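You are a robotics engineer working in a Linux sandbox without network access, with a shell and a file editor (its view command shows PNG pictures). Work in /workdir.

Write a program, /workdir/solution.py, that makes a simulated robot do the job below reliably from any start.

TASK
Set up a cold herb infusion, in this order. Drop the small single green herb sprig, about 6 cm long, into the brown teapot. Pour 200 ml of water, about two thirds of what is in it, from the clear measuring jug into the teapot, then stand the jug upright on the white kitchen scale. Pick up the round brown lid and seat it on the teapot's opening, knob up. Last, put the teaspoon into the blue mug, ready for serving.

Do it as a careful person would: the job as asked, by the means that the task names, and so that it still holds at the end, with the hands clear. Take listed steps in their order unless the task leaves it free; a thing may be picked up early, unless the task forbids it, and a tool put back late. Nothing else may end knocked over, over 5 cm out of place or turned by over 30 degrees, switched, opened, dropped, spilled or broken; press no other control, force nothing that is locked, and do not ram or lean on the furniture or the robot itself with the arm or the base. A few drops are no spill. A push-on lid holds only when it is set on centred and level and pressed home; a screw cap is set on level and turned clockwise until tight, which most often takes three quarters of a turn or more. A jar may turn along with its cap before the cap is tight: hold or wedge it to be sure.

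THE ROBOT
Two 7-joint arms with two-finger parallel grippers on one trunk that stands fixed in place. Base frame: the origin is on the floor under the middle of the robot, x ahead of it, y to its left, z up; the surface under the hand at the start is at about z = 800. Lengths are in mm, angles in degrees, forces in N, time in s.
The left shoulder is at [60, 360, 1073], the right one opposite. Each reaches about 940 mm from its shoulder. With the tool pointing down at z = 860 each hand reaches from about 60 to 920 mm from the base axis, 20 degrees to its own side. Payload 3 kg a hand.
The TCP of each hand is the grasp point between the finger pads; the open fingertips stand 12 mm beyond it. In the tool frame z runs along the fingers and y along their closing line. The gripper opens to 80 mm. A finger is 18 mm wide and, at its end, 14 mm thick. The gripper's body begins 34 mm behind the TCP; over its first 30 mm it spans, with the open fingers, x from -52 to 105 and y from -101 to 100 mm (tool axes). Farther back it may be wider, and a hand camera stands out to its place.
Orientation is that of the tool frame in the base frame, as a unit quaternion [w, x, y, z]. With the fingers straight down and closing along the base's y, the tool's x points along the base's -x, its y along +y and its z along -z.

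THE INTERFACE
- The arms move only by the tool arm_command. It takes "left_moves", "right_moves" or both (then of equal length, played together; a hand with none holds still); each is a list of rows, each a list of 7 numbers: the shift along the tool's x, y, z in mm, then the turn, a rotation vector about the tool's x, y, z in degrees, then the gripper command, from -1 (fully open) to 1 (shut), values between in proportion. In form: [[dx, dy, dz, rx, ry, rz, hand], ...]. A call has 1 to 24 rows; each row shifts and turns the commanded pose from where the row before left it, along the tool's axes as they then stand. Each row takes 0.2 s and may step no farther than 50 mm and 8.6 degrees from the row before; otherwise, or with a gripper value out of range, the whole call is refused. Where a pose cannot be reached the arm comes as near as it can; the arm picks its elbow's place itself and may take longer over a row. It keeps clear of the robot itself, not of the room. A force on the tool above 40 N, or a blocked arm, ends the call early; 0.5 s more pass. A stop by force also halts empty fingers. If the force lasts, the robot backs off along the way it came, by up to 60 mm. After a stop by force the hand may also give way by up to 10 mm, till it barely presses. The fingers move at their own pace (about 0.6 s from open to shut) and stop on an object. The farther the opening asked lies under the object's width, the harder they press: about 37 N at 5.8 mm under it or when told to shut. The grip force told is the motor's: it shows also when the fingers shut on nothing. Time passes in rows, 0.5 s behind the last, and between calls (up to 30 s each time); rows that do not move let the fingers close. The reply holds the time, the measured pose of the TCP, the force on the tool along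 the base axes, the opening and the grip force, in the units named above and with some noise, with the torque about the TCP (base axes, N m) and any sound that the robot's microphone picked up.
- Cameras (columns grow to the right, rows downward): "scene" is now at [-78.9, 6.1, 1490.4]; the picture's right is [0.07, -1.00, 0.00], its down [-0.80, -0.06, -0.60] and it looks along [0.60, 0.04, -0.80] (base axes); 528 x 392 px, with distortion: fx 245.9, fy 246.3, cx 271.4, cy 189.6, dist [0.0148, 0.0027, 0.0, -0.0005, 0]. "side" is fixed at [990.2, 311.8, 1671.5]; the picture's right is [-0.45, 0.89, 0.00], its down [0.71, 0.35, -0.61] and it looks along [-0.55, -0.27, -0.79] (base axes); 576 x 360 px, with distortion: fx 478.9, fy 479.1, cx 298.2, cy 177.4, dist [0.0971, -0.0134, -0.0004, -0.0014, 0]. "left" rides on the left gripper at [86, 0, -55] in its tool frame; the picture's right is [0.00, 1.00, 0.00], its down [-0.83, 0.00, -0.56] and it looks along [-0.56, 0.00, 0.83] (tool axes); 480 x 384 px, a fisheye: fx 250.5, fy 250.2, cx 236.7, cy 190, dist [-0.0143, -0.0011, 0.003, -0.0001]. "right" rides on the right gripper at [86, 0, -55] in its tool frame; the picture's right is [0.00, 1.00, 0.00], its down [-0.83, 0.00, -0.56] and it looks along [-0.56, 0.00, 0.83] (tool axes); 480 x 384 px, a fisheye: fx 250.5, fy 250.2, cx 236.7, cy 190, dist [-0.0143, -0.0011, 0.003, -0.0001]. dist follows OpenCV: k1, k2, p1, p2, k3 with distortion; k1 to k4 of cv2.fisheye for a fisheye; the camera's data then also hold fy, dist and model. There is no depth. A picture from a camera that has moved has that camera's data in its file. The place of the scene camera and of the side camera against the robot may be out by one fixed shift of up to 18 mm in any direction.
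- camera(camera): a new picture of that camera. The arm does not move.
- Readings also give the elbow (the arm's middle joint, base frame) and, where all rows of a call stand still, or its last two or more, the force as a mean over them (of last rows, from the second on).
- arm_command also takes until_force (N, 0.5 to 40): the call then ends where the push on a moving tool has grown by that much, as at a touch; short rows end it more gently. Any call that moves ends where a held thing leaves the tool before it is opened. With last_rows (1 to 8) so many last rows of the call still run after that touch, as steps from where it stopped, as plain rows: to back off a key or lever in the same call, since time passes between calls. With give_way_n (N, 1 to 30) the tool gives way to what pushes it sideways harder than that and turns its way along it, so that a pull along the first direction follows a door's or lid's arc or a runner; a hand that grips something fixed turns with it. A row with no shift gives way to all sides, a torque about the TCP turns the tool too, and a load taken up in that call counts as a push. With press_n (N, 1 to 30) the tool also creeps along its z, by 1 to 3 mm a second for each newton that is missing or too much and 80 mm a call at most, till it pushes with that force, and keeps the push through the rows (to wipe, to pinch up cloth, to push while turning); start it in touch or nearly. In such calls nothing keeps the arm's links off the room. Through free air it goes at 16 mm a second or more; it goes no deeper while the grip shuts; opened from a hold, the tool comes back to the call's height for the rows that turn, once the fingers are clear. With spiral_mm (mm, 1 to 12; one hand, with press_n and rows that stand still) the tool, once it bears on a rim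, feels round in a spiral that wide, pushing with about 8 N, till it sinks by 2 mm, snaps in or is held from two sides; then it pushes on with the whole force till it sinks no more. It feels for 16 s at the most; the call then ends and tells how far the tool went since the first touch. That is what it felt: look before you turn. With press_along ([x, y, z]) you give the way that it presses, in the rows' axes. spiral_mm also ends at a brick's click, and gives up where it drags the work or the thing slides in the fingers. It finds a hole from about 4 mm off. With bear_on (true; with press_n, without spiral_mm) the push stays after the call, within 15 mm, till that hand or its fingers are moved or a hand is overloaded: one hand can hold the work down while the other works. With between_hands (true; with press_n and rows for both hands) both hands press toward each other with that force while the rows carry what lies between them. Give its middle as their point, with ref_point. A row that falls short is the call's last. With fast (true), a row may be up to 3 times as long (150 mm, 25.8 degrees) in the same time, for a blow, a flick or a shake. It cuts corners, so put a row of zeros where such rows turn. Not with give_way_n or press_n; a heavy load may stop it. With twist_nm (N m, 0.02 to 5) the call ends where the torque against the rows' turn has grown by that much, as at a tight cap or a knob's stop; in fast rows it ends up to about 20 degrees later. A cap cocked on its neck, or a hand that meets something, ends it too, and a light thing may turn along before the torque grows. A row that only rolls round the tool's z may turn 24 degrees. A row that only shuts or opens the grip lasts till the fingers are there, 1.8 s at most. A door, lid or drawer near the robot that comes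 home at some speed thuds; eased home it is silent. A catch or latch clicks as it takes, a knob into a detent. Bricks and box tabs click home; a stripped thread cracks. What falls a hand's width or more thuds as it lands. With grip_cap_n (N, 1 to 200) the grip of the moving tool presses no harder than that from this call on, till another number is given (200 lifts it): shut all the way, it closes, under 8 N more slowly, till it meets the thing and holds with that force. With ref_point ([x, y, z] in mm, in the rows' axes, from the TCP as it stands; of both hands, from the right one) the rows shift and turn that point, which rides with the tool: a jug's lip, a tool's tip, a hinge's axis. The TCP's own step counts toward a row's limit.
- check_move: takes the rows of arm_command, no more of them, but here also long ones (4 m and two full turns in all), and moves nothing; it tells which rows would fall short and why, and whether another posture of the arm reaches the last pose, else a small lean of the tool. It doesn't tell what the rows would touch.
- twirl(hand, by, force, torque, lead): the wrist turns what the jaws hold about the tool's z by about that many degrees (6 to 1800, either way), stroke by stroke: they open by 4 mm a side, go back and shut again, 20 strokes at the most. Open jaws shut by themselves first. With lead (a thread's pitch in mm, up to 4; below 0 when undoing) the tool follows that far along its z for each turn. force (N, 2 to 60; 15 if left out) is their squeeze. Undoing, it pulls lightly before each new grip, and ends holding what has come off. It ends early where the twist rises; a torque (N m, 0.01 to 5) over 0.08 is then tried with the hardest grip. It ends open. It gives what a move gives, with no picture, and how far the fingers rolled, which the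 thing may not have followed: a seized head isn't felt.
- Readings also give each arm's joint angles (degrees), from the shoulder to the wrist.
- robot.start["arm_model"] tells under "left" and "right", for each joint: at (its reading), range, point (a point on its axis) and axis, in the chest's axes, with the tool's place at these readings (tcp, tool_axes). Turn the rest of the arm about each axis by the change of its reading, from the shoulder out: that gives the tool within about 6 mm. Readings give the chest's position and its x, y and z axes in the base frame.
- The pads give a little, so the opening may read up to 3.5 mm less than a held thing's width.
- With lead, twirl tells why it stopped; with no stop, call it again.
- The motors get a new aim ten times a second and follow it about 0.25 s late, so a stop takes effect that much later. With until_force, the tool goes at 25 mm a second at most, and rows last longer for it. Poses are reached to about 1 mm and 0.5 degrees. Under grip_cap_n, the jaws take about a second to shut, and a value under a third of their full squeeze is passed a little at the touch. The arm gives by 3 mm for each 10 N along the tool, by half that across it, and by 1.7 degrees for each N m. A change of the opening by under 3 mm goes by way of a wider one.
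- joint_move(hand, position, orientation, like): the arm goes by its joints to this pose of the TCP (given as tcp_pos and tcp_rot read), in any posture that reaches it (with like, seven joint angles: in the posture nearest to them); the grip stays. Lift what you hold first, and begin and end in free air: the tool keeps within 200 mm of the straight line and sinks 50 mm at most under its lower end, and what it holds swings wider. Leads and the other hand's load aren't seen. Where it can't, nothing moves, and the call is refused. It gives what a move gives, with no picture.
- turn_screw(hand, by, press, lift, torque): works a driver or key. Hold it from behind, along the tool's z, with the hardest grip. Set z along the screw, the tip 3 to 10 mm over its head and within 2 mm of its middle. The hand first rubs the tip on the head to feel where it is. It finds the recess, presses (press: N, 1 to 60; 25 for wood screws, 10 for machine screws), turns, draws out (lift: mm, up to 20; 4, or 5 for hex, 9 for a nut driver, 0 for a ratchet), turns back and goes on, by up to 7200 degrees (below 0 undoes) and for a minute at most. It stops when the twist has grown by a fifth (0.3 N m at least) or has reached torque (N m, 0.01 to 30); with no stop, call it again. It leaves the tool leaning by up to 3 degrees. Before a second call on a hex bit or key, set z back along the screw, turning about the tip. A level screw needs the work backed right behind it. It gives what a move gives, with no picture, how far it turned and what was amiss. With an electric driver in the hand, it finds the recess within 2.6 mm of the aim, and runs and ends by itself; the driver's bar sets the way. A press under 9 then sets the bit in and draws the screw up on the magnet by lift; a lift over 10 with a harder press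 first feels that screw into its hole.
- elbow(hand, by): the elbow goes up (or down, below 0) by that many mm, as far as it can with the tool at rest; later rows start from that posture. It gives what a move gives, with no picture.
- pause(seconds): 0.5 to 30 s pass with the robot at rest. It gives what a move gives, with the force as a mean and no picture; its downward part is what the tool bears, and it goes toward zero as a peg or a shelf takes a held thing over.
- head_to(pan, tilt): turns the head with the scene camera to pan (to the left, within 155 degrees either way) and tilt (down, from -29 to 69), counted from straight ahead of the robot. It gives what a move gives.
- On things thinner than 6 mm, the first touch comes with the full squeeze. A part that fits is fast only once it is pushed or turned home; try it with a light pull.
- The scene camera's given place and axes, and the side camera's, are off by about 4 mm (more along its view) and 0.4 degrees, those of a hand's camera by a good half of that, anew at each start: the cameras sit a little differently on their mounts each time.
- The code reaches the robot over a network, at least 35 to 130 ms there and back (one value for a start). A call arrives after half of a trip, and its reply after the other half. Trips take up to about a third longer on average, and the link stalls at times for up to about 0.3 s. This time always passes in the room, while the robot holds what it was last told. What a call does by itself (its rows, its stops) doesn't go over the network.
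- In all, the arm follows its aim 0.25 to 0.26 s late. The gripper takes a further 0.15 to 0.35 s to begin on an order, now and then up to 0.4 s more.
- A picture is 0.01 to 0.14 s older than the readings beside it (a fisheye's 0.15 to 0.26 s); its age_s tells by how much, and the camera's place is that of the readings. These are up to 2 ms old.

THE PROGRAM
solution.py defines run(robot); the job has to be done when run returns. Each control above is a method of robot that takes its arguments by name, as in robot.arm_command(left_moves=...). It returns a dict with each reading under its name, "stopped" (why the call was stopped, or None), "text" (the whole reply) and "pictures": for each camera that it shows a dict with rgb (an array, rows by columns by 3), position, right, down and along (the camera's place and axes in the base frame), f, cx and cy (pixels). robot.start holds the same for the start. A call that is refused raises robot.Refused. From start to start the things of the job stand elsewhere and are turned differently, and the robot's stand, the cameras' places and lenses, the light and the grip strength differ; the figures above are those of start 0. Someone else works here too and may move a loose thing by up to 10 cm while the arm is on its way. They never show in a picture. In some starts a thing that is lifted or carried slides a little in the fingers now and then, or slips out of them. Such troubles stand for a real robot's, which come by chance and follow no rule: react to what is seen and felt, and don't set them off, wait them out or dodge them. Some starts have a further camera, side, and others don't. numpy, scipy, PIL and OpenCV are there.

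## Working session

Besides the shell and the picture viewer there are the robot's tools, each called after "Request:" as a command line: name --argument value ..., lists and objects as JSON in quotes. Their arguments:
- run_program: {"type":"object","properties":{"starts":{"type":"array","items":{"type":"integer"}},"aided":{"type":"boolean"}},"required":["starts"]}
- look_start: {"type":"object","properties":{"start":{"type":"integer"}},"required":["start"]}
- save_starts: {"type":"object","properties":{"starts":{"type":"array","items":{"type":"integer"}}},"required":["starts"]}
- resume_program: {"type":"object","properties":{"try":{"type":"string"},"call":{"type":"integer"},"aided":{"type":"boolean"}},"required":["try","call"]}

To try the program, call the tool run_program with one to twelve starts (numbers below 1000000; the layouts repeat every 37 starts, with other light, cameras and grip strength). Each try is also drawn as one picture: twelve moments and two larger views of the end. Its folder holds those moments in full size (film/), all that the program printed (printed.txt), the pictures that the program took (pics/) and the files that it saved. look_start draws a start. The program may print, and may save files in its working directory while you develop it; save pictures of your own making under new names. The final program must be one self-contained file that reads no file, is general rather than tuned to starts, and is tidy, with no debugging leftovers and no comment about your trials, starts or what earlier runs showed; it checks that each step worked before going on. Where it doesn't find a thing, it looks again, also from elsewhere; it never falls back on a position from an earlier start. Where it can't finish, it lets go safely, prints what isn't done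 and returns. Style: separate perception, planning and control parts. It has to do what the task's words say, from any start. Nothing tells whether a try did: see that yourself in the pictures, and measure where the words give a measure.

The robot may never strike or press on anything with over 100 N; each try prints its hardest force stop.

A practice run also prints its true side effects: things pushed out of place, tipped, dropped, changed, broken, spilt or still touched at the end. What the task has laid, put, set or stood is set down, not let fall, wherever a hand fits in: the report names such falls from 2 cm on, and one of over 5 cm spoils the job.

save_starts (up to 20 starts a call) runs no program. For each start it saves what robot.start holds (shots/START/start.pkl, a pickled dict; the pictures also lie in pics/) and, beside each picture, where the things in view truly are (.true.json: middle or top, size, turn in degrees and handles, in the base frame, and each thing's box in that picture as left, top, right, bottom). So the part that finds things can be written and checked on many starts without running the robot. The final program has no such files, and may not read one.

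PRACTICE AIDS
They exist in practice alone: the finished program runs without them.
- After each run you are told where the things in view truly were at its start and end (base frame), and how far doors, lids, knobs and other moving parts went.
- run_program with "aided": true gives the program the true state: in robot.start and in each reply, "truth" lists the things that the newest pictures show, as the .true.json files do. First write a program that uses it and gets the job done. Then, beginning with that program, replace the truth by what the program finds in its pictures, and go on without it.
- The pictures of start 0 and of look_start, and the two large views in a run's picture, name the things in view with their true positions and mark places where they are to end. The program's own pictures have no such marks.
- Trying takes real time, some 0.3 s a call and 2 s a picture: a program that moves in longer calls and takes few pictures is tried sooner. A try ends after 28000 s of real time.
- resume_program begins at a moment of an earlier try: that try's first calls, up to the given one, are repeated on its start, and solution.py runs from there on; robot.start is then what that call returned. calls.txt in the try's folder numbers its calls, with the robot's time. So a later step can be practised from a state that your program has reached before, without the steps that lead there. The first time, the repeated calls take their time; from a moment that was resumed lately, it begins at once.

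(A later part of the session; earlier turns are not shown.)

```bash
cd /workdir/dev; cat src/a_geometry.py src/c_planning.py
```

```text
"""Sets up a cold herb infusion: sprig, water, lid, spoon.

The file has four parts: geometry (poses and the shapes of the things), perception (finding the
things in the hand cameras' pictures), planning (grasps and paths that are in reach and clear) and
control (moving the arms and checking each step). Lengths are in mm, angles in degrees.
"""
from collections import namedtuple
from itertools import product

import cv2
import numpy as np
from scipy import ndimage, optimize
from scipy.spatial.transform import Rotation

# ======================================================================================
# Geometry
# ======================================================================================

TABLE_Z = 800.0
X, Y, Z = np.eye(3)
DOWN = np.diag([-1.0, 1.0, -1.0])       # tool axes with the fingers pointing straight down
HAND_CAMERA = np.array([86.0, 0.0, -55.0])
FINGERTIP = 12.0

# Shapes of the things; heights count from the surface that they stand on.
POT_HEIGHT, POT_MOUTH = 119.0, 39.0
JUG_HEIGHT, JUG_RIM, JUG_FOOT, JUG_WALL_SLOPE = 145.0, 58.5, 48.0, 4.0
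JUG_LIP = np.array([-72.0, 0.0, 142.0])  # jug axes: x towards the handle, z up
LID_RADIUS, LID_EDGE_HEIGHT, LID_HEIGHT, KNOB_WIDTH = 42.5, 12.0, 40.0, 18.0
MUG_HEIGHT, MUG_RADIUS = 95.0, 39.0
SCALE_HEIGHT = 18.0
SPRIG_LENGTH, SPRIG_WIDTH = 61.0, 29.0
SPOON_TIP = 70.0                         # from the spoon's middle to either end

# Each thing as upright cylinders: (offset along its yaw, offset across, radius, height).
BULK = {
    "teapot": [(0, 0, 70, 85), (0, 0, 60, 108), (0, 0, 47, 119), (-78, 0, 18, 70),
               (-100, 0, 14, 100), (-119, 0, 11, 119), (80, 0, 11, 102), (98, 0, 11, 102),
               (113, 0, 11, 92)],
    "jug": [(0, 0, 60, 145), (-58, 0, 15, 145), (70, 0, 13, 139), (88, 0, 14, 136)],
    "lid": [(0, 0, 43, 22), (0, 0, 11, 40)],
    "mug": [(0, 0, 39, 95), (48, 0, 10, 88), (66, 0, 11, 82)],
    "scale": [(a, b, 52, 19) for a in (-65, 0, 65) for b in (-40, 40)],
    "sprig": [(-15, 0, 16, 12), (15, 0, 16, 12)],
    "spoon": [(a, 0, 9, 14) for a in range(-64, 30, 15)] + [(38, 0, 16, 12), (55, 0, 16, 12)],
}


class Thing(namedtuple("Thing", "x y yaw z", defaults=(0.0, TABLE_Z))):
    """Where a thing stands. The yaw points to the handle (teapot, jug, mug), to the bowl (spoon),
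    along the stem (sprig) or away from the display (scale)."""

    def point(self, local):
        """Base-frame position of points given in the thing's own axes."""
        return np.asarray(local, float) @ turn(Z, self.yaw).T + [self.x, self.y, self.z]

    def distance_to(self, other):
        return float(np.hypot(self.x - other.x, self.y - other.y))


def turn(axis, degrees):
    return Rotation.from_rotvec(np.radians(degrees) * np.asarray(axis, float)).as_matrix()


def heading(degrees):
    """Horizontal unit vector(s) at the given azimuth."""
    angle = np.radians(degrees)
    return np.stack([np.cos(angle), np.sin(angle), np.zeros_like(angle)], -1)


def wrap(degrees):
    return (degrees + 180.0) % 360.0 - 180.0


# A pose is a vector of 7: the TCP's position, a spin about the vertical that is not wrapped (so that
# a path knows which way round the wrist goes) and a lean from straight down as a rotation vector.
# Poses are interpolated linearly.

def make_pose(position, spin, axes=None):
    if axes is None:
        return np.array([*position, spin, 0.0, 0.0, 0.0])
    lean = Rotation.from_matrix(turn(Z, -spin) @ axes @ DOWN).as_rotvec(degrees=True)
    return np.array([*position, spin, *lean])


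def tool_axes(poses):
    flat = np.reshape(poses, (-1, 7))
    rotation = (Rotation.from_euler("z", flat[:, 3:4], degrees=True)
                * Rotation.from_rotvec(flat[:, 4:], degrees=True))
    return (rotation.as_matrix() @ DOWN).reshape(*np.shape(poses)[:-1], 3, 3)


def shifted(pose, shift):
    return pose + np.r_[shift, np.zeros(4)]


def at_height(pose, z):
    return shifted(pose, (z - pose[2]) * Z)


def subdivide(paths, step, turn_step):
    """Poses along paths (..., keys, 7) at most step and turn_step apart, without the first key."""
    parts = []
    for k in range(paths.shape[-2] - 1):
        start = paths[..., k:k + 1, :]
        change = paths[..., k + 1:k + 2, :] - start
        shift = np.linalg.norm(change[..., :3], axis=-1).max()
        swing = (np.abs(change[..., 3]) + np.linalg.norm(change[..., 4:], axis=-1)).max()
        count = int(max(1, np.ceil(shift / step), np.ceil(swing / turn_step)))
        parts.append(start + change * (np.arange(1, count + 1) / count)[:, None])
    return np.concatenate(parts, axis=-2)


# ======================================================================================
# Planning
# ======================================================================================

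TRAVEL_Z = TABLE_Z + 200        # TCP height at which the fingers pass over all of the job's things
ELBOW_STRAIGHT = 27.0           # reading of the fourth joint at full stretch
GOOD_MARGIN, LEAST_MARGIN = 18.0, 2.0   # distance from the joint limits


class Chain:
    """Kinematics of one arm. Like the robot, it follows a path with the least joint motion."""

    def __init__(self, model, chest, chest_axes):
        self.zero = np.array(model["at"])
        self.limits = np.array(model["range"])
        self.limits[3, 0] = ELBOW_STRAIGHT
        self.points = np.array(model["point"]) @ chest_axes + chest
        axes = np.array(model["axis"]) @ chest_axes
        self.axes = axes / np.linalg.norm(axes, axis=1, keepdims=True)
        self.tcp = np.array(model["tcp"]) @ chest_axes + chest
        self.tool = (np.array(model["tool_axes"]) @ chest_axes).T

    def forward(self, joints):
        """TCP position, tool axes and each joint's point and axis, for postures (n, 7)."""
        rotation, shift = np.tile(np.eye(3), (len(joints), 1, 1)), np.zeros((len(joints), 3))
        points, axes = [], []
        for point, axis, angle in zip(self.points, self.axes, (joints - self.zero).T):
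            points.append(rotation @ point + shift)
            axes.append(rotation @ axis)
            rotation = rotation @ Rotation.from_rotvec(angle[:, None] * axis, degrees=True).as_matrix()
            shift = points[-1] - rotation @ point
        return rotation @ self.tcp + shift, rotation @ self.tool, np.stack(points, 1), np.stack(axes, 1)

    def follow(self, joints, poses):
        """Tracks paths (n, m, 7). Returns each path's least distance from a joint limit (negative if
        it is out of reach), the joints' points at every pose, and the last postures."""
        joints = np.tile(np.asarray(joints, float), (len(poses), 1))
        margin, trace = np.full(len(poses), np.inf), []
        for goal, goal_axes in zip(poses[..., :3].swapaxes(0, 1), tool_axes(poses).swapaxes(0, 1)):
            for _ in range(3):
                tcp, tool, points, axes = self.forward(joints)
                twist = Rotation.from_matrix(goal_axes @ tool.swapaxes(1, 2)).as_rotvec()
                error = np.hstack([(goal - tcp) / 1000, twist])
                jacobian = np.concatenate([np.cross(axes, (tcp[:, None] - points) / 1000), axes], 2)
                gram = jacobian.swapaxes(1, 2) @ jacobian + 1e-4 * np.eye(6)
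                step = (jacobian @ np.linalg.solve(gram, error[..., None]))[..., 0]
                joints += np.clip(np.degrees(step), -25, 25)
            room = np.minimum(joints - self.limits[:, 0], self.limits[:, 1] - joints).min(1)
            missed = np.linalg.norm(goal - tcp, axis=1)
            margin = np.minimum(margin, np.where(missed > 4, np.minimum(room, -missed), room))
            trace.append(points)
        return margin, np.stack(trace, 1), joints


def grid_points(xs, ys, zs):
    return np.array(list(product(xs, ys, zs)), float)


HAND_BODY = np.vstack([
    grid_points((-21, 0, 21), np.linspace(-101, 101, 15), (-35,)),
    grid_points((-27, 27), np.linspace(-103, 103, 11), (-68,)),
    grid_points((-32, 32), np.linspace(-104, 104, 9), (-110,)),
    grid_points((-52,), (-18, 0, 18), (-46, -82)),
    grid_points((55,), (0,), (-78,)),
    grid_points((76, 94, 110), (-18, 0, 18), (-52, -80)),
    *[48 * heading(np.arange(0, 360, 45)) + z * Z for z in (-140, -190)],
])
JUG_BODY = np.vstack([
    *[np.interp(z, (0, JUG_HEIGHT), (JUG_FOOT, JUG_RIM)) * heading(np.arange(0, 360, 20)) + z * Z
      for z in np.linspace(0, JUG_HEIGHT, 6)],
    [JUG_LIP, (0, 0, 0), (100, 0, 30), (101, 0, 80), (100, 0, 130)],
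])


def finger_points(opening):
    return np.vstack([grid_points((-9, 9), (-opening / 2 - out, opening / 2 + out), (z,))
                      for out, z in ((14, FINGERTIP), (17, -6), (27, -25))])


class Obstacles:
    """Distances to the known things, to the clutter and to any further upright cylinders."""

    def __init__(self, things, clutter, without=(), posts=()):
        self.clutter = clutter
        self.cylinders = [(*thing.point((along, across, height)), radius)
                          for name, thing in things.items() if name not in without
                          for along, across, radius, height in BULK[name]] + list(posts)

    def distance(self, points):
        points = points.astype(np.float32)
        nearest = self.clutter.distance(points)
        for x, y, top, radius in np.float32(self.cylinders):
            beside = np.hypot(points[..., 0] - x, points[..., 1] - y) - radius
            above = points[..., 2] - top
            apart = np.hypot(np.maximum(beside, 0), np.maximum(above, 0))
            nearest = np.minimum(nearest, apart + np.minimum(np.maximum(beside, above), 0))
        return nearest

    def clearance(self, poses, points):
        """Least distance of points that ride with the tool, (k, 3) or (n, k, 3), on paths (n, m, 7)."""
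        points = np.broadcast_to(points, (len(poses), *np.shape(points)[-2:]))
        placed = points[:, None] @ tool_axes(poses).swapaxes(-1, -2) + poses[..., None, :3]
        return self.distance(placed).min(axis=(1, 2))


Rating = namedtuple("Rating", "margin clearance")


def rate(arm, paths, obstacles, opening):
    """Joint margin and clearance of the arm on each path (n, keys, 7), starting where it is now."""
    paths = np.asarray(paths)
    poses = subdivide(np.concatenate([np.tile(arm.aim, (len(paths), 1, 1)), paths], 1), 60, 20)
    margin, joints, _ = arm.chain.follow(arm.joints, poses)
    clearance = np.full(len(paths), -np.inf)
    ok = margin >= LEAST_MARGIN
    if ok.any():
        poses, wrist, elbow = poses[ok], joints[ok][:, :, 5], joints[ok][:, :, 3]
        forearm = np.stack([wrist + share * (elbow - wrist) for share in (0, 0.25, 0.5)], 2)
        lowest = (poses[..., 2:3] + tool_axes(poses)[..., 2, :] @ HAND_BODY.T).min(axis=(1, 2))
        clearance[ok] = np.min([obstacles.clearance(poses, np.vstack([HAND_BODY, finger_points(opening)])),
                                obstacles.distance(forearm).min(axis=(1, 2)) - 80,
                                2 * (lowest - TABLE_Z)], axis=0)
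    return Rating(margin, clearance)


def merit(rating, good_clearance):
    """At most 2, for a path with plenty of room; it falls ever faster as room runs out."""
    shortfall = (np.clip(1 - rating.margin / GOOD_MARGIN, 0, None) ** 2 / 2
                 + np.clip(1 - rating.clearance / good_clearance, 0, None) ** 2 * 2)
    return np.where(rating.margin >= LEAST_MARGIN, 2 - shortfall, -np.inf)


def spins_like(spin, period=360):
    """All spins that equal the given one, up to the period, and that a wrist might reach."""
    return np.arange((spin + 290) % period - 290, 290, period)


def viewpoint(arm, target, distance, off_vertical=8.0, azimuth=None):
    """Pose from which the hand camera sees the target in the free middle of its picture."""
    if azimuth is None:
        away = np.asarray(target) - arm.chain.points[0]
        azimuth = np.degrees(np.arctan2(away[1], away[0]))
    axes = turn(Z, azimuth) @ turn(Y, 20 - off_vertical) @ DOWN
    sight = turn(Z, azimuth) @ turn(Y, -off_vertical) @ -Z
    return make_pose(target - distance * sight - axes @ HAND_CAMERA, azimuth, axes)


# A grasp of a thing on the table. hover is the pose high above it; local is the tool's place and axes
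# in the thing's own axes.
Grasp = namedtuple("Grasp", "arm pose opening merit clearance")


def best_grasp(arms, obstacles, options, opening, good_clearance=22.0):
    """The best of the options (pose, penalty) for any of the arms, approached from above."""
    paths = np.array([[at_height(pose, TRAVEL_Z + 40), at_height(pose, TRAVEL_Z), pose] for pose, _ in options])
    penalties = np.array([penalty for _, penalty in options])
    best = None
    for arm in arms:
        rating = rate(arm, paths, obstacles, opening)
        stretch = np.linalg.norm(paths[:, -1, :3] - arm.chain.points[0], axis=1)
        merits = merit(rating, good_clearance) - penalties - np.abs(paths[:, -1, 3] - arm.aim[3]) / 3000 - stretch / 5000
        k = int(np.argmax(merits))
        if np.isfinite(merits[k]) and (best is None or merits[k] > best.merit):
            best = Grasp(arm, paths[k, -1], opening, merits[k], rating.clearance[k])
    return best


def plan_sprig_grasp(arms, obstacles, sprig):
    place = sprig.point((0, 0, FINGERTIP + 1))
    options = [(make_pose(place, spin), (skew / 70) ** 2)
               for skew in range(-75, 90, 15) for spin in spins_like(sprig.yaw + skew, 180)]
    grasp = best_grasp(arms, obstacles, options, opening=60)
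    if grasp and abs(np.sin(np.radians(grasp.pose[3] - sprig.yaw))) > 0.4:
        return grasp._replace(opening=76)
    return grasp


def plan_lid_grasp(arms, obstacles, lid):
    place = lid.point((0, 0, LID_HEIGHT - 2))
    return best_grasp(arms, obstacles, [(make_pose(place, spin), 0) for spin in range(-210, 211, 15)], opening=44)


def plan_pot_approach(arm, obstacles, pot, low_z):
    """Spin with which the hand can look at the teapot's mouth from above and then reach down to it."""
    spins = np.arange(-180, 181, 15)
    paths = [[pot_lookout(pot, spin), make_pose((pot.x, pot.y, TRAVEL_Z), spin),
              make_pose((pot.x, pot.y, low_z), spin)] for spin in spins]
    merits = merit(rate(arm, paths, obstacles, 20), 40) - np.abs(spins - arm.aim[3]) / 3000
    return spins[np.argmax(merits)] if np.isfinite(merits.max()) else None


def pot_lookout(pot, spin):
    """Pose from which the camera sees the whole mouth past whatever the fingers hold."""
    return make_pose(np.array([pot.x, pot.y, TRAVEL_Z + 15]) + 52 * heading(spin), spin)


# ---- Pouring -------------------------------------------------------------------------
# The handle lets the full jug swivel between the pads, so the hand pinches the jug's wall just beside
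# the handle, far above the water and opposite the spout.

PINCH_BESIDE_HANDLE, PINCH_RADIUS, PINCH_HEIGHT, PINCH_OPENING = 28.0, 56.3, 124.0, 34.0
CARRY_Z = TABLE_Z + POT_HEIGHT + 25     # height of the jug's foot on its way
POUR_TILTS = (0.0, 20.0, 40.0, 55.0, 65.0, 80.0)
LIP_BEHIND = 10.0                       # the lip stays this far behind the middle of the mouth
LIP_ABOVE = (167.0, 128.0, 76.0, 42.0, 29.0, 19.0)          # its height over the mouth at those tilts


class JugHold:
    """One of the four ways to pinch the jug: either side of the handle, either way round."""

    def __init__(self, side, facing):
        self.side, self.facing = side, facing
        azimuth = side * PINCH_BESIDE_HANDLE
        self.spin = azimuth + facing * 90
        self.place = PINCH_RADIUS * heading(azimuth) + PINCH_HEIGHT * Z
        self.axes = turn(heading(azimuth + 90), JUG_WALL_SLOPE) @ turn(Z, self.spin) @ DOWN
        # Tipping halfway between the spout and the point opposite the pinch keeps the spout lowest
        # and halves the twist between the pads.
        self.flow = -heading(azimuth / 2)

    def jug_points(self):
        return (JUG_BODY - self.place) @ self.axes

    def upright(self, foot, yaw):
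        """Tool pose for the jug standing with its foot's middle at the given place."""
        return make_pose(foot + turn(Z, yaw) @ self.place, yaw + self.spin, turn(Z, yaw) @ self.axes)

    def pouring(self, pot, yaw, tilt):
        """Tool pose for the jug tipped by tilt with its lip over the teapot's mouth."""
        jug_axes = turn(Z, yaw) @ turn(np.cross(Z, self.flow), tilt)
        lip = (pot.point((0, 0, POT_HEIGHT + np.interp(tilt, POUR_TILTS, LIP_ABOVE)))
               - LIP_BEHIND * turn(Z, yaw) @ self.flow)
        return make_pose(lip + jug_axes @ (self.place - JUG_LIP), yaw + self.spin, jug_axes @ self.axes)

    def tilt(self, pose):
        return float(np.degrees(np.arccos((tool_axes(pose) @ self.axes.T)[2, 2])))

    def pouring_path(self, pot, yaw):
        return [self.pouring(pot, yaw, tilt) for tilt in POUR_TILTS]


def rate_with_jug(arm, paths, holds, obstacles, carried):
    """Like rate, also for the jug itself between the keys given by the slice carried."""
    paths = np.array(paths)
    margin, clearance = rate(arm, paths, obstacles, PINCH_OPENING)
    ok = np.isfinite(clearance)
    if ok.any():
        points = np.array([hold.jug_points() for hold in holds])[ok]
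        # The jug is meant to come close to the teapot, so its distances count double.
        clearance[ok] = np.minimum(clearance[ok], 2 * obstacles.clearance(subdivide(paths[ok, carried], 50, 20), points))
    return Rating(margin, clearance)


Pour = namedtuple("Pour", "hold grasp_yaw pour_yaw margin clearance")


def plan_pour(arm, obstacles, jug, pot):
    """Chooses the pinch together with the side of the teapot to pour from."""
    foot = jug.point((0, 0, 0))
    options, paths = [], []
    for hold in (JugHold(side, facing) for side, facing in product((1, -1), repeat=2)):
        for grasp_yaw in spins_like(jug.yaw + hold.spin) - hold.spin:
            grasp = hold.upright(foot, grasp_yaw)
            approach = [at_height(grasp, TRAVEL_Z + 60), grasp, shifted(grasp, (CARRY_Z - jug.z) * Z)]
            if rate(arm, [approach], obstacles, PINCH_OPENING).margin[0] < LEAST_MARGIN:
                continue
            for pour_yaw in np.arange(-240, 241, 12) - hold.spin:
                options.append((hold, grasp_yaw, pour_yaw))
                paths.append(approach + hold.pouring_path(pot, pour_yaw))
    if not options:
        return None
    rating = rate_with_jug(arm, paths, [option[0] for option in options], obstacles, slice(2, None))
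    merits = merit(rating, 36) - np.array([abs(a - b) for _, a, b in options]) / 2500
    k = int(np.argmax(merits))
    return Pour(*options[k], rating.margin[k], rating.clearance[k]) if np.isfinite(merits[k]) else None


def plan_pour_yaw(arm, obstacles, hold, pot):
    """Chooses anew the side to pour from, with the jug already in the hand."""
    yaws = np.arange(-240, 241, 12) - hold.spin
    rating = rate_with_jug(arm, [[arm.aim] + hold.pouring_path(pot, yaw) for yaw in yaws],
                           [hold] * len(yaws), obstacles, slice(None))
    merits = merit(rating, 36) - np.abs(yaws + hold.spin - arm.aim[3]) / 2500
    return yaws[np.argmax(merits)] if np.isfinite(merits.max()) else None


def plan_jug_stand(arm, obstacles, hold, foot, display=None):
    """Yaw with which to stand the held jug at foot; the handle is kept off the scale's display."""
    yaws = np.arange(-240, 241, 12) - hold.spin
    paths = [[arm.aim, hold.upright(np.r_[foot[:2], CARRY_Z], yaw), hold.upright(foot, yaw)] for yaw in yaws]
    merits = merit(rate_with_jug(arm, paths, [hold] * len(yaws), obstacles, slice(None)), 36)
    merits -= np.abs(yaws + hold.spin - arm.aim[3]) / 2500
    if display is not None:
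        merits -= 0.3 * (np.abs(wrap(yaws - display)) < 45)
    return yaws[np.argmax(merits)] if np.isfinite(merits.max()) else None


def water_left(hold, tilt):
    """Millilitres that stay in the jug when it is tipped by tilt."""
    floor, wall = 3.0, 2.0
    up = np.cos(np.radians(tilt)) * Z - np.sin(np.radians(tilt)) * hold.flow
    heights = np.arange(floor + 0.5, JUG_HEIGHT)
    radii = np.interp(heights, (0, JUG_HEIGHT), (JUG_FOOT, JUG_RIM)) - wall
    chord = np.clip((heights * up[2] - JUG_LIP @ up) / (radii * np.sin(np.radians(tilt))), -1, 1)
    return float(np.sum(radii ** 2 * (np.arccos(chord) - chord * np.sqrt(1 - chord ** 2)))) / 1000


def tilt_leaving(hold, millilitres):
    return optimize.brentq(lambda tilt: water_left(hold, tilt) - millilitres, 20, 89)


# ---- The spoon -----------------------------------------------------------------------

SPOON_OPENING = 26.0


def spoon_grip(spoon, along, pitch, roll, spin):
    """Tool pose with the fingertips on the table astride the spoon, along mm from its middle. With a
    positive pitch the fingers point towards the bowl."""
    axes = turn(Z, spoon.yaw) @ turn(X, roll) @ turn(Y, -pitch) @ turn(Z, spin - spoon.yaw) @ DOWN
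    depth = -(finger_points(0) @ axes[2]).min()
    tips = spoon.point((along, 0, 0)) - 8 * axes[:, 2] * (1, 1, 0)
    return make_pose(tips + (depth + 0.5) * Z, spin, axes)


def plan_serving_grasp(arms, obstacles, spoon):
    """A slanted grasp near the handle's end, from which the spoon can be stood in the mug."""
    options = []
    for along, (pitch, facing) in product((-54, -46), ((32, 180), (24, 180), (38, 180), (22, 0))):
        for spin in spins_like(spoon.yaw + facing):
            options.append((spoon_grip(spoon, along, pitch, 0, spin), abs(pitch - 32) / 60 + abs(along + 54) / 100))
    return best_grasp(arms, obstacles, options, SPOON_OPENING, good_clearance=18)


def plan_shifting_grasp(arms, obstacles, spoon):
    """Any grasp that lifts a spoon out of a tight place."""
    options = [(spoon_grip(spoon, along, pitch, 0, spin), (skew / 45) ** 2 + (pitch / 70) ** 2 + abs(along + 10) / 500)
               for along, pitch, skew in product((-58, -40, -15, 8, 46), (-30, -15, 0, 15, 30), (-30, -15, 0, 15, 30))
               for spin in spins_like(spoon.yaw + skew, 180)]
    return best_grasp(arms, obstacles, options, opening=44, good_clearance=18)


def held_pose(place, axes, hold_place, hold_axes, near_spin):
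    """Tool pose that puts a held thing at place with the given axes."""
    tool = axes @ hold_axes
    spin = np.degrees(np.arctan2(-tool[0, 1], tool[1, 1]))
    return make_pose(place + axes @ hold_place, near_spin + wrap(spin - near_spin), tool)


def plan_spoon_rest(arm, obstacles, hold_place, hold_axes, region):
    """Pose that lays the held spoon on a free part of the table, turned for the serving grasp."""
    spots = grid_points(np.arange(region[0], region[1], 25), np.arange(region[2], region[3], 25), (TABLE_Z + 5,))
    room = obstacles.distance(spots)
    spots = spots[np.argsort(-np.minimum(room, 150) + 0.02 * np.linalg.norm(spots - arm.aim[:3], axis=1))[:12]]
    paths, penalties = [], []
    for spot, yaw in product(spots, range(0, 360, 30)):
        spoon = Thing(spot[0], spot[1], yaw)
        rest = held_pose(spoon.point((0, 0, 0)), turn(Z, yaw), hold_place, hold_axes, arm.aim[3])
        again = spoon_grip(spoon, -54, 32, 0, rest[3] + wrap(yaw + 180 - rest[3]))
        paths.append([at_height(rest, TRAVEL_Z), rest, at_height(rest, TRAVEL_Z), at_height(again, TRAVEL_Z), again])
        penalties.append(-min(obstacles.distance(spoon.point(np.outer((-70, 0, 70), X) + 5 * Z)).min(), 60) / 60)
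    merits = merit(rate(arm, paths, obstacles, 44), 30) - penalties
    return paths[np.argmax(merits)][1] if np.isfinite(merits.max()) else None


def spoon_in_mug(mug, azimuth, lean, hold_place, hold_axes, near_spin):
    """Tool pose with the spoon's bowl on the mug's floor and its handle leaning towards azimuth."""
    axes = turn(Z, azimuth) @ turn(Y, 90 + lean)
    tip = mug.point((0, 0, 6)) - (MUG_HEIGHT / 2 * np.tan(np.radians(lean)) - 2) * heading(azimuth)
    return held_pose(tip - SPOON_TIP * axes[:, 0], axes, hold_place, hold_axes, near_spin)


def plan_spoon_stand(arm, obstacles, mug, hold_place, hold_axes):
    """Azimuth, lean and spin with which to lower the held spoon into the mug."""
    options, paths = [], []
    for azimuth, lean in product(range(0, 360, 15), (16, 22)):
        pose = spoon_in_mug(mug, azimuth, lean, hold_place, hold_axes, 0)
        for spin in spins_like(pose[3]):
            low = pose + (spin - pose[3]) * np.eye(7)[3]
            options.append((azimuth, lean, spin))
            paths.append([shifted(low, (MUG_HEIGHT + 50) * Z), low])
    merits = merit(rate(arm, paths, obstacles, SPOON_OPENING), 16)
    merits -= np.array([abs(spin - arm.aim[3]) / 2500 + (22 - lean) / 60 for _, lean, spin in options])
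    return options[np.argmax(merits)] if np.isfinite(merits.max()) else None
```

```bash
cd /workdir/dev; cat src/d_control.py aided_stub.py logger.py build.sh
```

```text
# ======================================================================================
# Control
# ======================================================================================

WATER_IN_JUG, WATER_WANTED, JUG_GRAMS = 300.0, 200.0, 160.0
HOME_Z = TABLE_Z + 370
SURVEY_SPOTS = ((470, 400), (610, 170))         # where the cameras look down from, each on its own side
SECOND_SPOTS = ((400, 160), (620, 380))
ATTEMPTS = 5


class Setback(Exception):
    """A step did not go as planned, and may be tried again."""


class GiveUp(Exception):
    """The job cannot be finished."""


class Arm:
    """One arm with its gripper and camera. aim is the pose that it was last told to take."""

    def __init__(self, robot, side):
        self.robot, self.side = robot, side
        self.sign = 1 if side == "left" else -1
        self.reading = start = robot.start
        self.chain = Chain(start["arm_model"][side], np.array(start["chest position"]), np.array(start["chest axes"]))
        self.aim = np.zeros(7)
        self.aim = self.measured()
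        self.grip = 1 - self.opening / 40
        self.home = self.survey_pose(SURVEY_SPOTS[0])
        self.home_joints = self.chain.follow(self.joints, subdivide(np.array([[self.aim, self.home]]), 30, 10))[2][0]

    @property
    def joints(self):
        return np.array(self.reading[self.side + "_joint angles"])

    @property
    def opening(self):
        return self.reading[self.side + "_grip_width"]

    def measured(self):
        w, x, y, z = self.reading[self.side + "_tcp_rot"]
        axes = Rotation.from_quat([x, y, z, w]).as_matrix()
        spin = self.aim[3] + wrap(np.degrees(np.arctan2(axes[0, 1] - axes[1, 0], axes[1, 1] - axes[0, 0])) * -1 - self.aim[3])
        return make_pose(self.reading[self.side + "_tcp_pos"], spin, axes)

    def survey_pose(self, spot):
        return viewpoint(self, np.array([spot[0], self.sign * spot[1], TABLE_Z]), 440, 4, azimuth=0)

    def _play(self, poses, **options):
        """Sends the poses as rows. Returns why the robot stopped early, or None."""
        for first in range(0, len(poses), 24):
            part = np.vstack([self.aim, poses[first:first + 24]])
            axes = tool_axes(part)
            back = axes[:-1].swapaxes(1, 2)
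            shifts = (back @ np.diff(part[:, :3], axis=0)[..., None])[..., 0]
            turns = Rotation.from_matrix(back @ axes[1:]).as_rotvec(degrees=True)
            rows = np.column_stack([shifts, turns, np.full(len(shifts), np.clip(self.grip, -1, 1))])
            self.reading = self.robot.arm_command(**{self.side + "_moves": rows.tolist()}, **options)
            self.aim = part[-1]
            if self.reading["stopped"]:
                self.aim = part[np.argmin(np.linalg.norm(part[:, :3] - self.measured()[:3], axis=1))]
                self.aim = self.measured()
                return self.reading["stopped"]
        return None

    def move(self, *keys, step=40.0, turn_step=8.0, **options):
        """Goes through the key poses, and checks that it got there."""
        stopped = self._play(subdivide(np.array([self.aim, *keys]), step, turn_step), **options)
        if stopped:
            raise Setback(f"the {self.side} arm {stopped}")
        if np.linalg.norm(self.measured()[:3] - self.aim[:3]) > 8:
            raise Setback(f"the {self.side} arm did not reach its pose")

    def lower(self, pose):
        """A slow move that gives up at any touch."""
        self.move(pose, step=10, until_force=6)

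    def touch(self, pose, force=4.0, step=2.0):
        """Creeps towards the pose until the hand feels a touch. Tells whether it did."""
        stopped = self._play(subdivide(np.array([self.aim, pose]), step, 2), until_force=force)
        if stopped and "left the tool" in stopped:
            raise Setback(f"the {self.side} arm {stopped}")
        return stopped is not None

    def preset(self, opening):
        """Lets the fingers go to this opening during the next move."""
        self.grip = 1 - opening / 40

    def open(self, opening):
        self.preset(opening)
        self._play([self.aim] * 3)

    def shut(self, **options):
        self.preset(0)
        self._play([self.aim], **options)
        self._play([self.aim] * 2)
        return self.opening

    def wait(self, seconds):
        self.reading = self.robot.pause(seconds=seconds)

    def rise(self, z=TRAVEL_Z, step=25.0):
        if self.aim[2] < z:
            self.move(at_height(self.aim, z), step=step)

    def go_home(self):
        """Up out of the way and back to the first posture, which also clears any drift of the elbow."""
        if np.allclose(self.aim, self.home):
            return
        if self.aim[2] < TRAVEL_Z + 110:
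            self._play(subdivide(np.array([self.aim, at_height(self.aim, TRAVEL_Z + 110)]), 35, 8))
        x, y, z, w = Rotation.from_matrix(tool_axes(self.home)).as_quat()
        try:
            self.reading = self.robot.joint_move(hand=self.side, position=self.home[:3].tolist(),
                                                 orientation=[w, x, y, z], like=self.home_joints.tolist())
            self.aim = self.home
        except self.robot.Refused:
            self.move(self.home)

    def picture(self):
        """A picture from the hand camera; a short wait first, since pictures lag behind the readings."""
        return Picture(self.robot.camera(camera=self.side)["pictures"][self.side], self.measured(), self.opening)


class Job:
    def __init__(self, robot):
        self.left, self.right = self.arms = Arm(robot, "left"), Arm(robot, "right")
        self.things = {}        # what stands free on the table, by name
        self.clutter = None
        self.placed = set()     # what has been put where it belongs
        self.water_poured = 0.0

    # ---- Looking ---------------------------------------------------------------------

    def survey(self, needed):
        """Finds the things and the clutter from above; looks from elsewhere if one is missing."""
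        pictures = []
        for spots in (SURVEY_SPOTS, SECOND_SPOTS):
            for arm in self.arms:
                arm.go_home()
            for arm in self.arms:
                for spot in spots:
                    arm.move(arm.survey_pose(spot))
                    pictures.append(arm.picture())
                arm.move(arm.home)
            self.things = find_things(pictures, [name for name in BULK if name not in self.placed])
            self.clutter = Clutter(pictures, self.things)
            missing = [name for name in needed if name not in self.things]
            if not missing:
                return
        raise GiveUp("cannot find the " + " or the ".join(missing))

    def look(self, arm, name):
        """Measures a thing from where the hand is now. Returns how far it was from where it was thought."""
        seen = measure(name, arm.picture(), self.things[name])
        if seen is None:
            raise Setback(f"the {name} is no longer where it was")
        moved, self.things[name] = seen.distance_to(self.things[name]), seen
        return moved

    def obstacles(self, *without):
        return Obstacles(self.things, self.clutter, without)

    # ---- Picking things off the table ------------------------------------------------

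    def reach_for(self, name, planner, arms):
        """Brings an open hand to 20 mm above its grasp, looking again at each stage on the way."""
        grasp = planner(arms, self.obstacles(name), self.things[name])
        if grasp is None or grasp.clearance < 0:
            raise Setback(f"there is no room to grasp the {name}")
        arm = grasp.arm
        arm.preset(grasp.opening)
        arm.move(viewpoint(arm, self.things[name].point((0, 0, 0)), 290, azimuth=np.clip(grasp.pose[3], -200, 200)))
        self.look(arm, name)
        grasp = planner([arm], self.obstacles(name), self.things[name])
        if grasp is None or grasp.clearance < 0:
            raise Setback(f"there is no room to grasp the {name}")
        planned_for = self.things[name]
        arm.preset(grasp.opening)
        arm.move(at_height(grasp.pose, TRAVEL_Z + 20), at_height(grasp.pose, TRAVEL_Z - 20))
        arm.lower(shifted(grasp.pose, 60 * Z))
        if self.look(arm, name) > 10:
            raise Setback(f"the {name} has been moved")
        pose = shifted(grasp.pose, self.things[name].point((0, 0, 0)) - planned_for.point((0, 0, 0)))
        arm.lower(shifted(pose, 6 * Z))
        return arm, pose

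    @staticmethod
    def grasp_on_table(arm, pose):
        """Feels for the table, so that the fingertips close just above it."""
        if arm.touch(shifted(pose, -4 * Z), force=3, step=1):
            arm.move(shifted(arm.aim, 0.8 * Z))
        return arm.shut()

    def over_pot(self, arm, low_z):
        """Carries what the hand holds to the teapot and measures its mouth. Returns the hand's spin."""
        spin = plan_pot_approach(arm, self.obstacles("teapot"), self.things["teapot"], low_z)
        if spin is None:
            raise Setback("the teapot is out of reach")
        for _ in range(3):
            arm.move(pot_lookout(self.things["teapot"], spin), step=30)
            if self.look(arm, "teapot") < 8:
                break
        return spin

    # ---- The steps -------------------------------------------------------------------

    def drop_sprig(self):
        arm, pose = self.reach_for("sprig", plan_sprig_grasp, self.arms)
        print("sprig width", self.grasp_on_table(arm, pose), arm.aim[2])
        del self.things["sprig"]
        arm.rise(TRAVEL_Z + 15)
        arm.picture()
        print("sprig width", arm.opening)
        release_z = TABLE_Z + POT_HEIGHT - 4
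        spin = self.over_pot(arm, release_z)
        pot = self.things["teapot"]
        arm.move(make_pose((pot.x, pot.y, release_z + 35), spin), step=25)
        arm.touch(make_pose((pot.x, pot.y, release_z), spin), step=5)
        arm.open(26)
        arm.rise()
        arm.move(pot_lookout(pot, spin))
        arm.picture()
        self.placed.add("sprig")
        arm.go_home()

    def take_jug(self):
        arm = self.left
        arm.preset(PINCH_OPENING)
        arm.move(viewpoint(arm, self.things["jug"].point((0, 0, 100)), 255))
        self.look(arm, "jug")
        plan = plan_pour(arm, self.obstacles("jug"), self.things["jug"], self.things["teapot"])
        print("pour plan", plan.hold.side, plan.hold.facing, np.round(plan[1:]))
        if plan is None:
            raise Setback("there is no way to pour from where the jug stands")
        grasp = plan.hold.upright(self.things["jug"].point((0, 0, 0)), plan.grasp_yaw)
        arm.move(at_height(grasp, TRAVEL_Z + 60), shifted(grasp, 50 * Z))
        if self.look(arm, "jug") > 10:
            raise Setback("the jug has been moved")
        jug = self.things["jug"]
        arm.move(plan.hold.upright(jug.point((0, 0, 0)), plan.grasp_yaw + wrap(jug.yaw - plan.grasp_yaw)), step=5, until_force=4)
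        self.look(arm, "jug")
        print("jug width", arm.shut(), arm.reading["left_grip_force"])
        del self.things["jug"]
        arm.move(shifted(arm.aim, 15 * Z), step=5)
        arm.picture()
        arm.move(shifted(arm.aim, (CARRY_Z - jug.z - 15) * Z), step=15)
        return plan

    def pour_water(self):
        arm = self.left
        plan = self.take_jug()
        hold, yaw = plan.hold, plan.pour_yaw
        arm.move(hold.pouring(self.things["teapot"], yaw, 0), step=18, turn_step=6)
        self.look(arm, "teapot")
        pot = self.things["teapot"]
        final = FINAL_TILT
        arm.move(*[hold.pouring(pot, yaw, tilt) for tilt in (0, 20, 40, 52)], step=15, turn_step=3)
        arm.robot.camera(camera="scene")
        arm.move(*[hold.pouring(pot, yaw, tilt) for tilt in (55, 65, final)], turn_step=0.5)
        arm.wait(4)
        print("tilt", final, hold.tilt(arm.measured()), arm.opening)
        arm.move(*[hold.pouring(pot, yaw, tilt) for tilt in (65, 55, 40, 20, 0)], step=15, turn_step=3)
        scale = self.things["scale"]
        foot = scale.point((22, 0, SCALE_HEIGHT))
        yaw = plan_jug_stand(arm, self.obstacles("scale"), hold, foot, scale.yaw + 180)
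        arm.move(hold.upright(np.r_[foot[:2], CARRY_Z], yaw), step=18, turn_step=6)
        self.look(arm, "scale")
        arm.move(hold.upright(foot + 25 * Z, yaw), step=15)
        print("stand", arm.touch(hold.upright(foot - 6 * Z, yaw), step=2.5), arm.aim[2] - hold.upright(foot, yaw)[2])
        arm.open(PINCH_OPENING)
        arm.rise(TRAVEL_Z + 40)
        self.things["jug"] = Thing(foot[0], foot[1], yaw, foot[2])
        arm.move(viewpoint(arm, scale.point((-84, 0, SCALE_HEIGHT)), 250, azimuth=scale.yaw))
        arm.picture()
        arm.go_home()

    def seat_lid(self):
        arm, pose = self.reach_for("lid", plan_lid_grasp, self.arms)
        arm.lower(pose)
        print("lid width", arm.shut())
        del self.things["lid"]
        arm.move(shifted(arm.aim, 40 * Z), step=10)
        arm.picture()
        arm.rise(TRAVEL_Z + 15)
        seat_z = pose[2] + POT_HEIGHT - 10
        spin = self.over_pot(arm, seat_z)
        pot = self.things["teapot"]
        arm.move(make_pose((pot.x, pot.y, seat_z + 25), spin), step=25)
        print("lid touch", arm.touch(make_pose((pot.x, pot.y, seat_z - 10), spin), force=6), arm.aim[2] - pose[2], arm.opening)
        arm.open(44)
        arm.rise()
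        arm.move(pot_lookout(pot, spin))
        arm.picture()
        self.placed.add("lid")
        arm.go_home()

    def take_spoon(self, planner):
        arm, pose = self.reach_for("spoon", planner, [self.right])
        print("spoon width", self.grasp_on_table(arm, pose), arm.aim[2] - pose[2])
        spoon = self.things.pop("spoon")
        back = turn(Z, -spoon.yaw)
        hold = back @ (arm.measured()[:3] - spoon.point((0, 0, 0))), back @ tool_axes(arm.aim)
        arm.move(shifted(arm.aim, 40 * Z), step=10)
        arm.picture()
        print("spoon width", arm.opening)
        arm.rise()
        return arm, hold

    def shift_spoon(self):
        arm, hold = self.take_spoon(plan_shifting_grasp)
        rest = plan_spoon_rest(arm, self.obstacles(), *hold, (440, 660, -380, -60))
        arm.move(at_height(rest, TRAVEL_Z))
        arm.lower(shifted(rest, 8 * Z))
        arm.touch(shifted(rest, -4 * Z), force=3)
        arm.open(44)
        axes = tool_axes(rest) @ hold[1].T
        self.things["spoon"] = Thing(*(rest[:3] - axes @ hold[0])[:2], np.degrees(np.arctan2(axes[1, 0], axes[0, 0])))
        arm.rise()
        arm.go_home()

    def serve_spoon(self):
        grasp = plan_serving_grasp([self.right], self.obstacles("spoon"), self.things["spoon"])
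        if grasp is None or grasp.clearance < 9:
            print("shifting the spoon")
            self.shift_spoon()
        arm, hold = self.take_spoon(plan_serving_grasp)
        azimuth, lean, spin = plan_spoon_stand(arm, self.obstacles(), self.things["mug"], *hold)
        arm.move(viewpoint(arm, self.things["mug"].point((0, 0, MUG_HEIGHT)), 260, azimuth=spin))
        self.look(arm, "mug")
        low = spoon_in_mug(self.things["mug"], azimuth, lean, *hold, spin)
        arm.move(shifted(low, (MUG_HEIGHT + 50) * Z), shifted(low, (MUG_HEIGHT + 15) * Z), step=25)
        arm.picture()
        arm.lower(shifted(low, 15 * Z))
        print("spoon touch", arm.touch(shifted(low, -6 * Z), force=2.5), arm.aim[2] - low[2], (azimuth, lean, spin))
        arm.open(34)
        arm.move(shifted(arm.aim, -40 * tool_axes(arm.aim)[:, 2]), step=12)
        arm.rise(TRAVEL_Z + 40)
        arm.move(viewpoint(arm, self.things["mug"].point((0, 0, MUG_HEIGHT)), 260, azimuth=spin))
        arm.picture()
        self.placed.add("spoon")
        arm.go_home()


def run(robot):
    job = Job(robot)
    job.survey(BULK)
    for step in (job.drop_sprig, job.pour_water, job.seat_lid, job.serve_spoon):
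        try:
            step()
        except Setback as why:
            print("SETBACK", why)
            for arm in job.arms:
                arm.picture()
            return
FINAL_TILT=74
class Picture:
    def __init__(s,d,pose,opening): pass
TRUE={}
def _things():
    def th(n,off=0,dy=0,key='centre'):
        x=TRUE[n];p=np.array(x[key][:2])+off*heading(x['yaw']+dy)[:2];return Thing(p[0],p[1],x['yaw']+dy)
    return dict(teapot=th('teapot',3.5),jug=th('measuring jug',-14.5),lid=th('teapot lid'),mug=th('mug',-19),scale=th('kitchen scale pan',-18,90,'top'),sprig=th('marjoram sprig'),spoon=th('teaspoon'))
def find_things(pictures,names): return {k:v for k,v in _things().items() if k in names}
def measure(name,picture,near): return _things()[name]
class Clutter:
    def __init__(s,pictures,things):
        sc=things['scale'];o=np.array([sc.x-510,sc.y-350,0,0])
        s.c=np.array([(794,210,1050,36),(833,122,1051,36),(791,215,951,38),(815,115,956,50),(856,-25,1006,65),(760,370,937,105),(760,-300,846,45),(760,-390,840,40),(580,-520,840,45),(620,-525,840,45)])+o
    def distance(s,P):
        d=np.full(P.shape[:-1],500,np.float32)
        for x,y,top,r in s.c: d=np.minimum(d,np.hypot(np.maximum(np.hypot(P[...,0]-x,P[...,1]-y)-r,0),np.maximum(P[...,2]-top,0)))
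        return d

# ---- development only: logs pictures and events
import pickle as _pickle, sys as _sys, builtins as _bi
_run = run
_lines = []
def print(*a, **k):
    _lines.append(' '.join(str(round(float(x),1)) if isinstance(x,(float,np.floating)) else str(x) for x in a))
_NAMES={'marjoram sprig':'sprig','teapot':'teapot','measuring jug':'jug','teapot lid':'lid','teaspoon':'spoon','mug':'mug','kitchen scale pan':'scale'}
class _Spy:
    def __init__(s, robot):
        s._r = robot; s.start = robot.start; s.Refused = robot.Refused; s.log = []; s.last = robot.start; s.n = 0; s.trace=[]
        s._note(robot.start,'start')
    def _note(s, r, name):
        if 'TRUE' not in globals(): globals()['TRUE']={}
        for t in r.get('truth') or []:
            if t['name'] in _NAMES: TRUE[t['name']] = t
        if 'time' in r:
            s.last = r
            s.trace.append((s.n,name,_sys._getframe(2).f_code.co_name,{k:v for k,v in r.items() if k not in('pictures','truth','arm_model','text')},{_NAMES[t['name']]:t for t in r.get('truth') or [] if t['name'] in _NAMES}))
            for k in r:
                if 'sound' in k or 'hear' in k or 'micro' in k: print('  [%d] %s: %s'%(s.n,k,r[k]))
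            if r.get('stopped') and 'as was asked' not in r['stopped']: print('  [%d] %s'%(s.n,r['stopped'][:90]))
    def __getattr__(s, name):
        f = getattr(s._r, name)
        def call(**k):
            s.n += 1
            r = f(**k); s._note(r,name)
            if name == 'camera':
                fr = _sys._getframe(1); tags = []
                while fr and len(tags) < 5:
                    tags.append(fr.f_code.co_name + (':'+fr.f_locals['name'] if isinstance(fr.f_locals.get('name'),str) else '')); fr = fr.f_back
                d = dict(r['pictures'][k['camera']]); d.update(cam=k['camera'], tags=tags, call=s.n, truth={_NAMES[n]:t for n,t in TRUE.items()}, seen=[_NAMES[t['name']] for t in r.get('truth') or [] if t['name'] in _NAMES],
                    read={a:b for a,b in s.last.items() if a not in('pictures','truth','text','arm_model')})
                s.log.append(d)
            return r
        return call
def run(robot):
    spy = _Spy(robot)
    try: _run(spy)
    finally:
        _pickle.dump(spy.log, open('log.pkl','wb')); _pickle.dump(spy.trace, open('trace.pkl','wb'))
        open('out.txt','w').write('\n'.join(_lines)+'\n')
        _bi.print(' | '.join(l for l in _lines if not l.startswith('#'))[-900:])
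#!/bin/bash
cd /workdir/dev
case $1 in
 aided) cat src/a_geometry.py aided_stub.py src/c_planning.py src/d_control.py logger.py > ../solution.py;;
 dev) cat src/a_geometry.py src/b_perception.py src/c_planning.py src/d_control.py logger.py > ../solution.py;;
 final) cat src/a_geometry.py src/b_perception.py src/c_planning.py src/d_control.py > ../solution.py;;
esac
python3 -m py_compile ../solution.py && wc -l ../solution.py
```

```bash
cd /workdir/runs; ls 008_start1 008_start1/pics | head -60; cat 008_start1/out.txt; echo; cat 008_start17/out.txt; cat 008_start1/calls.txt | head -60; cat ../dev/sheet.py ../dev/cam.py ../dev/common.py
```

```text
008_start1:
calls.txt
film
film.png
log.pkl
out.txt
pics
printed.txt
solution.py
trace.pkl

008_start1/pics:
000_left.json
000_left.png
000_right.json
000_right.png
000_scene.json
000_scene.png
000_side.json
000_side.png
004_left.json
004_left.png
007_left.json
007_left.png
010_right.json
010_right.png
012_right.json
012_right.png
016_left.json
016_left.png
020_left.json
020_left.png
029_left.json
029_left.png
031_left.json
031_left.png
038_left.json
038_left.png
044_left.json
044_left.png
046_left.json
046_left.png
049_left.json
049_left.png
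053_left.json
053_left.png
056_left.json
056_left.png
057_right.json
057_right.png
sprig width 27.1 813.0
sprig width 27.1
  [35] heard: thud
pour plan 1 1 [-180. -154.   36.   29.]
jug width 4.3 20.8
  [45] stopped in row 9 (left hand): the held thing left the tool; the commanded pose is now the 
SETBACK the left arm stopped in row 9 (left hand): the held thing left the tool; the commanded pose is now the measured one

sprig width 27.2 813.0
sprig width 27.2
pour plan -1 1 [-29. -74.  33.  29.]
jug width 4.2 26.6
tilt 74 73.9 4.2
stand True 1.0
  [66] heard: thud
lid width 19.2
lid touch True 108.6 19.2
shifting the spoon
spoon width 27.6 0.6
spoon width 27.6
spoon width 8.1 0.5
spoon width 8.1
  [120] stopped in row 6 (right hand): the held thing left the tool; the commanded pose is now the
SETBACK the right arm stopped in row 6 (right hand): the held thing left the tool; the commanded pose is now the measured one
1 1.3 s joint_move
2 2.4 s joint_move
3 3.2 s arm_command
4 3.2 s camera
5 5.2 s arm_command
6 5.3 s camera
7 7.3 s arm_command
8 8.0 s arm_command
9 8.1 s camera
10 10.2 s arm_command
11 10.2 s camera
12 12.2 s arm_command
13 14.5 s arm_command
14 14.6 s camera
15 16.0 s arm_command
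16 20.8 s arm_command
17 20.9 s camera
18 23.6 s arm_command
19 25.9 s arm_command
20 26.7 s arm_command
21 27.8 s arm_command
22 28.8 s arm_command
23 31.1 s arm_command
24 31.2 s camera
25 34.3 s arm_command
26 34.4 s camera
27 35.7 s arm_command
28 37.7 s arm_command
29 39.3 s arm_command
30 40.7 s arm_command
31 41.7 s arm_command
32 41.7 s camera
33 42.9 s arm_command
34 46.1 s joint_move
35 49.0 s arm_command
36 49.0 s camera
37 53.6 s arm_command
38 53.7 s camera
39 56.2 s arm_command
40 56.3 s camera
41 57.5 s arm_command
42 58.4 s arm_command
43 59.6 s arm_command
44 59.7 s camera
45 62.2 s arm_command
46 62.3 s camera
47 62.3 s camera
import sys
from PIL import Image, ImageDraw
def sheet(files,cols,out,scale=1.0,crop=None,labels=None):
    ims=[Image.open(f).convert('RGB') if isinstance(f,str) else Image.fromarray(f) for f in files]
    if crop: ims=[i.crop(crop) for i in ims]
    ims=[i.resize((int(i.width*scale),int(i.height*scale)),Image.LANCZOS) for i in ims]
    w=max(i.width for i in ims);h=max(i.height for i in ims)
    rows=(len(ims)+cols-1)//cols
    W=Image.new('RGB',(w*cols,h*rows))
    for k,i in enumerate(ims):
        W.paste(i,((k%cols)*w,(k//cols)*h))
        if labels: ImageDraw.Draw(W).text(((k%cols)*w+3,(k//cols)*h+3),str(labels[k]),fill=(255,255,0))
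    W.save(out)
import numpy as np, cv2
def project(d,P):
    P=np.asarray(P,float); q=P-np.asarray(d['position'])
    x=q@np.asarray(d['right']);y=q@np.asarray(d['down']);z=q@np.asarray(d['along'])
    k=d['dist']
    if d['model']=='fisheye':
        r=np.hypot(x,y)+1e-9; th=np.arctan2(r,z); t2=th*th
        s=th*(1+t2*(k[0]+t2*(k[1]+t2*(k[2]+t2*k[3]))))/r; a=x*s;b=y*s
    else:
        z=np.maximum(z,1e-3);x=x/z;y=y/z;r2=x*x+y*y;g=1+r2*(k[0]+r2*(k[1]+r2*k[4]))
        a=x*g+2*k[2]*x*y+k[3]*(r2+2*x*x);b=y*g+k[2]*(r2+2*y*y)+2*k[3]*x*y
    return np.stack([d['f']*a+d['cx'],d['fy']*b+d['cy']],-1)
def plane(d,o,u,v,ur,vr,res):
    a=np.arange(ur[0],ur[1],res);b=np.arange(vr[1],vr[0],-res)
    P=np.asarray(o,float)+a[None,:,None]*np.asarray(u,float)+b[:,None,None]*np.asarray(v,float)
    m=project(d,P).astype(np.float32)
    return cv2.remap(d['rgb'],m[...,0],m[...,1],cv2.INTER_CUBIC)
def grid(im,ur,vr,res,step=20):
    im=im.copy()
    for a in range(int(np.ceil(ur[0]/step))*step,int(ur[1]),step):
        x=int((a-ur[0])/res); im[::4,x]=(0,255,255); cv2.putText(im,str(a),(x+2,12),0,0.38,(255,255,0))
    for b in range(int(np.ceil(vr[0]/step))*step,int(vr[1]),step):
        y=min(int((vr[1]-b)/res),im.shape[0]-1); im[y,::4]=(0,255,255); cv2.putText(im,str(b),(2,y-2),0,0.38,(255,255,0))
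    return im
def boost(im,g=1.6): return np.clip(im.astype(float)*g,0,255).astype(np.uint8)
import json, pickle, glob, os, numpy as np
def truth(s):
    out={}
    for f in sorted(glob.glob(f'/workdir/shots/{s}/pics/*.true.json')):
        for t in json.load(open(f))['things']:
            out.setdefault(t['name'],t)
    return out
def start(s):
    return pickle.load(open(f'/workdir/shots/{s}/start.pkl','rb'))
```

```bash
cd /workdir/runs; ls 008_start1/*.png 008_start17/*.png; ls 008_start1/film; nproc; free -g
```

```text
008_start1/film.png
008_start17/film.png
00_0s.png
01_5s.png
02_12s.png
03_21s.png
04_26s.png
05_31s.png
06_38s.png
07_43s.png
08_49s.png
09_56s.png
10_62s.png
11_62s.png
2
               total        used        free      shared  buff/cache   available
Mem:               3           0           3           0           0           3
Swap:              0           0           0
```

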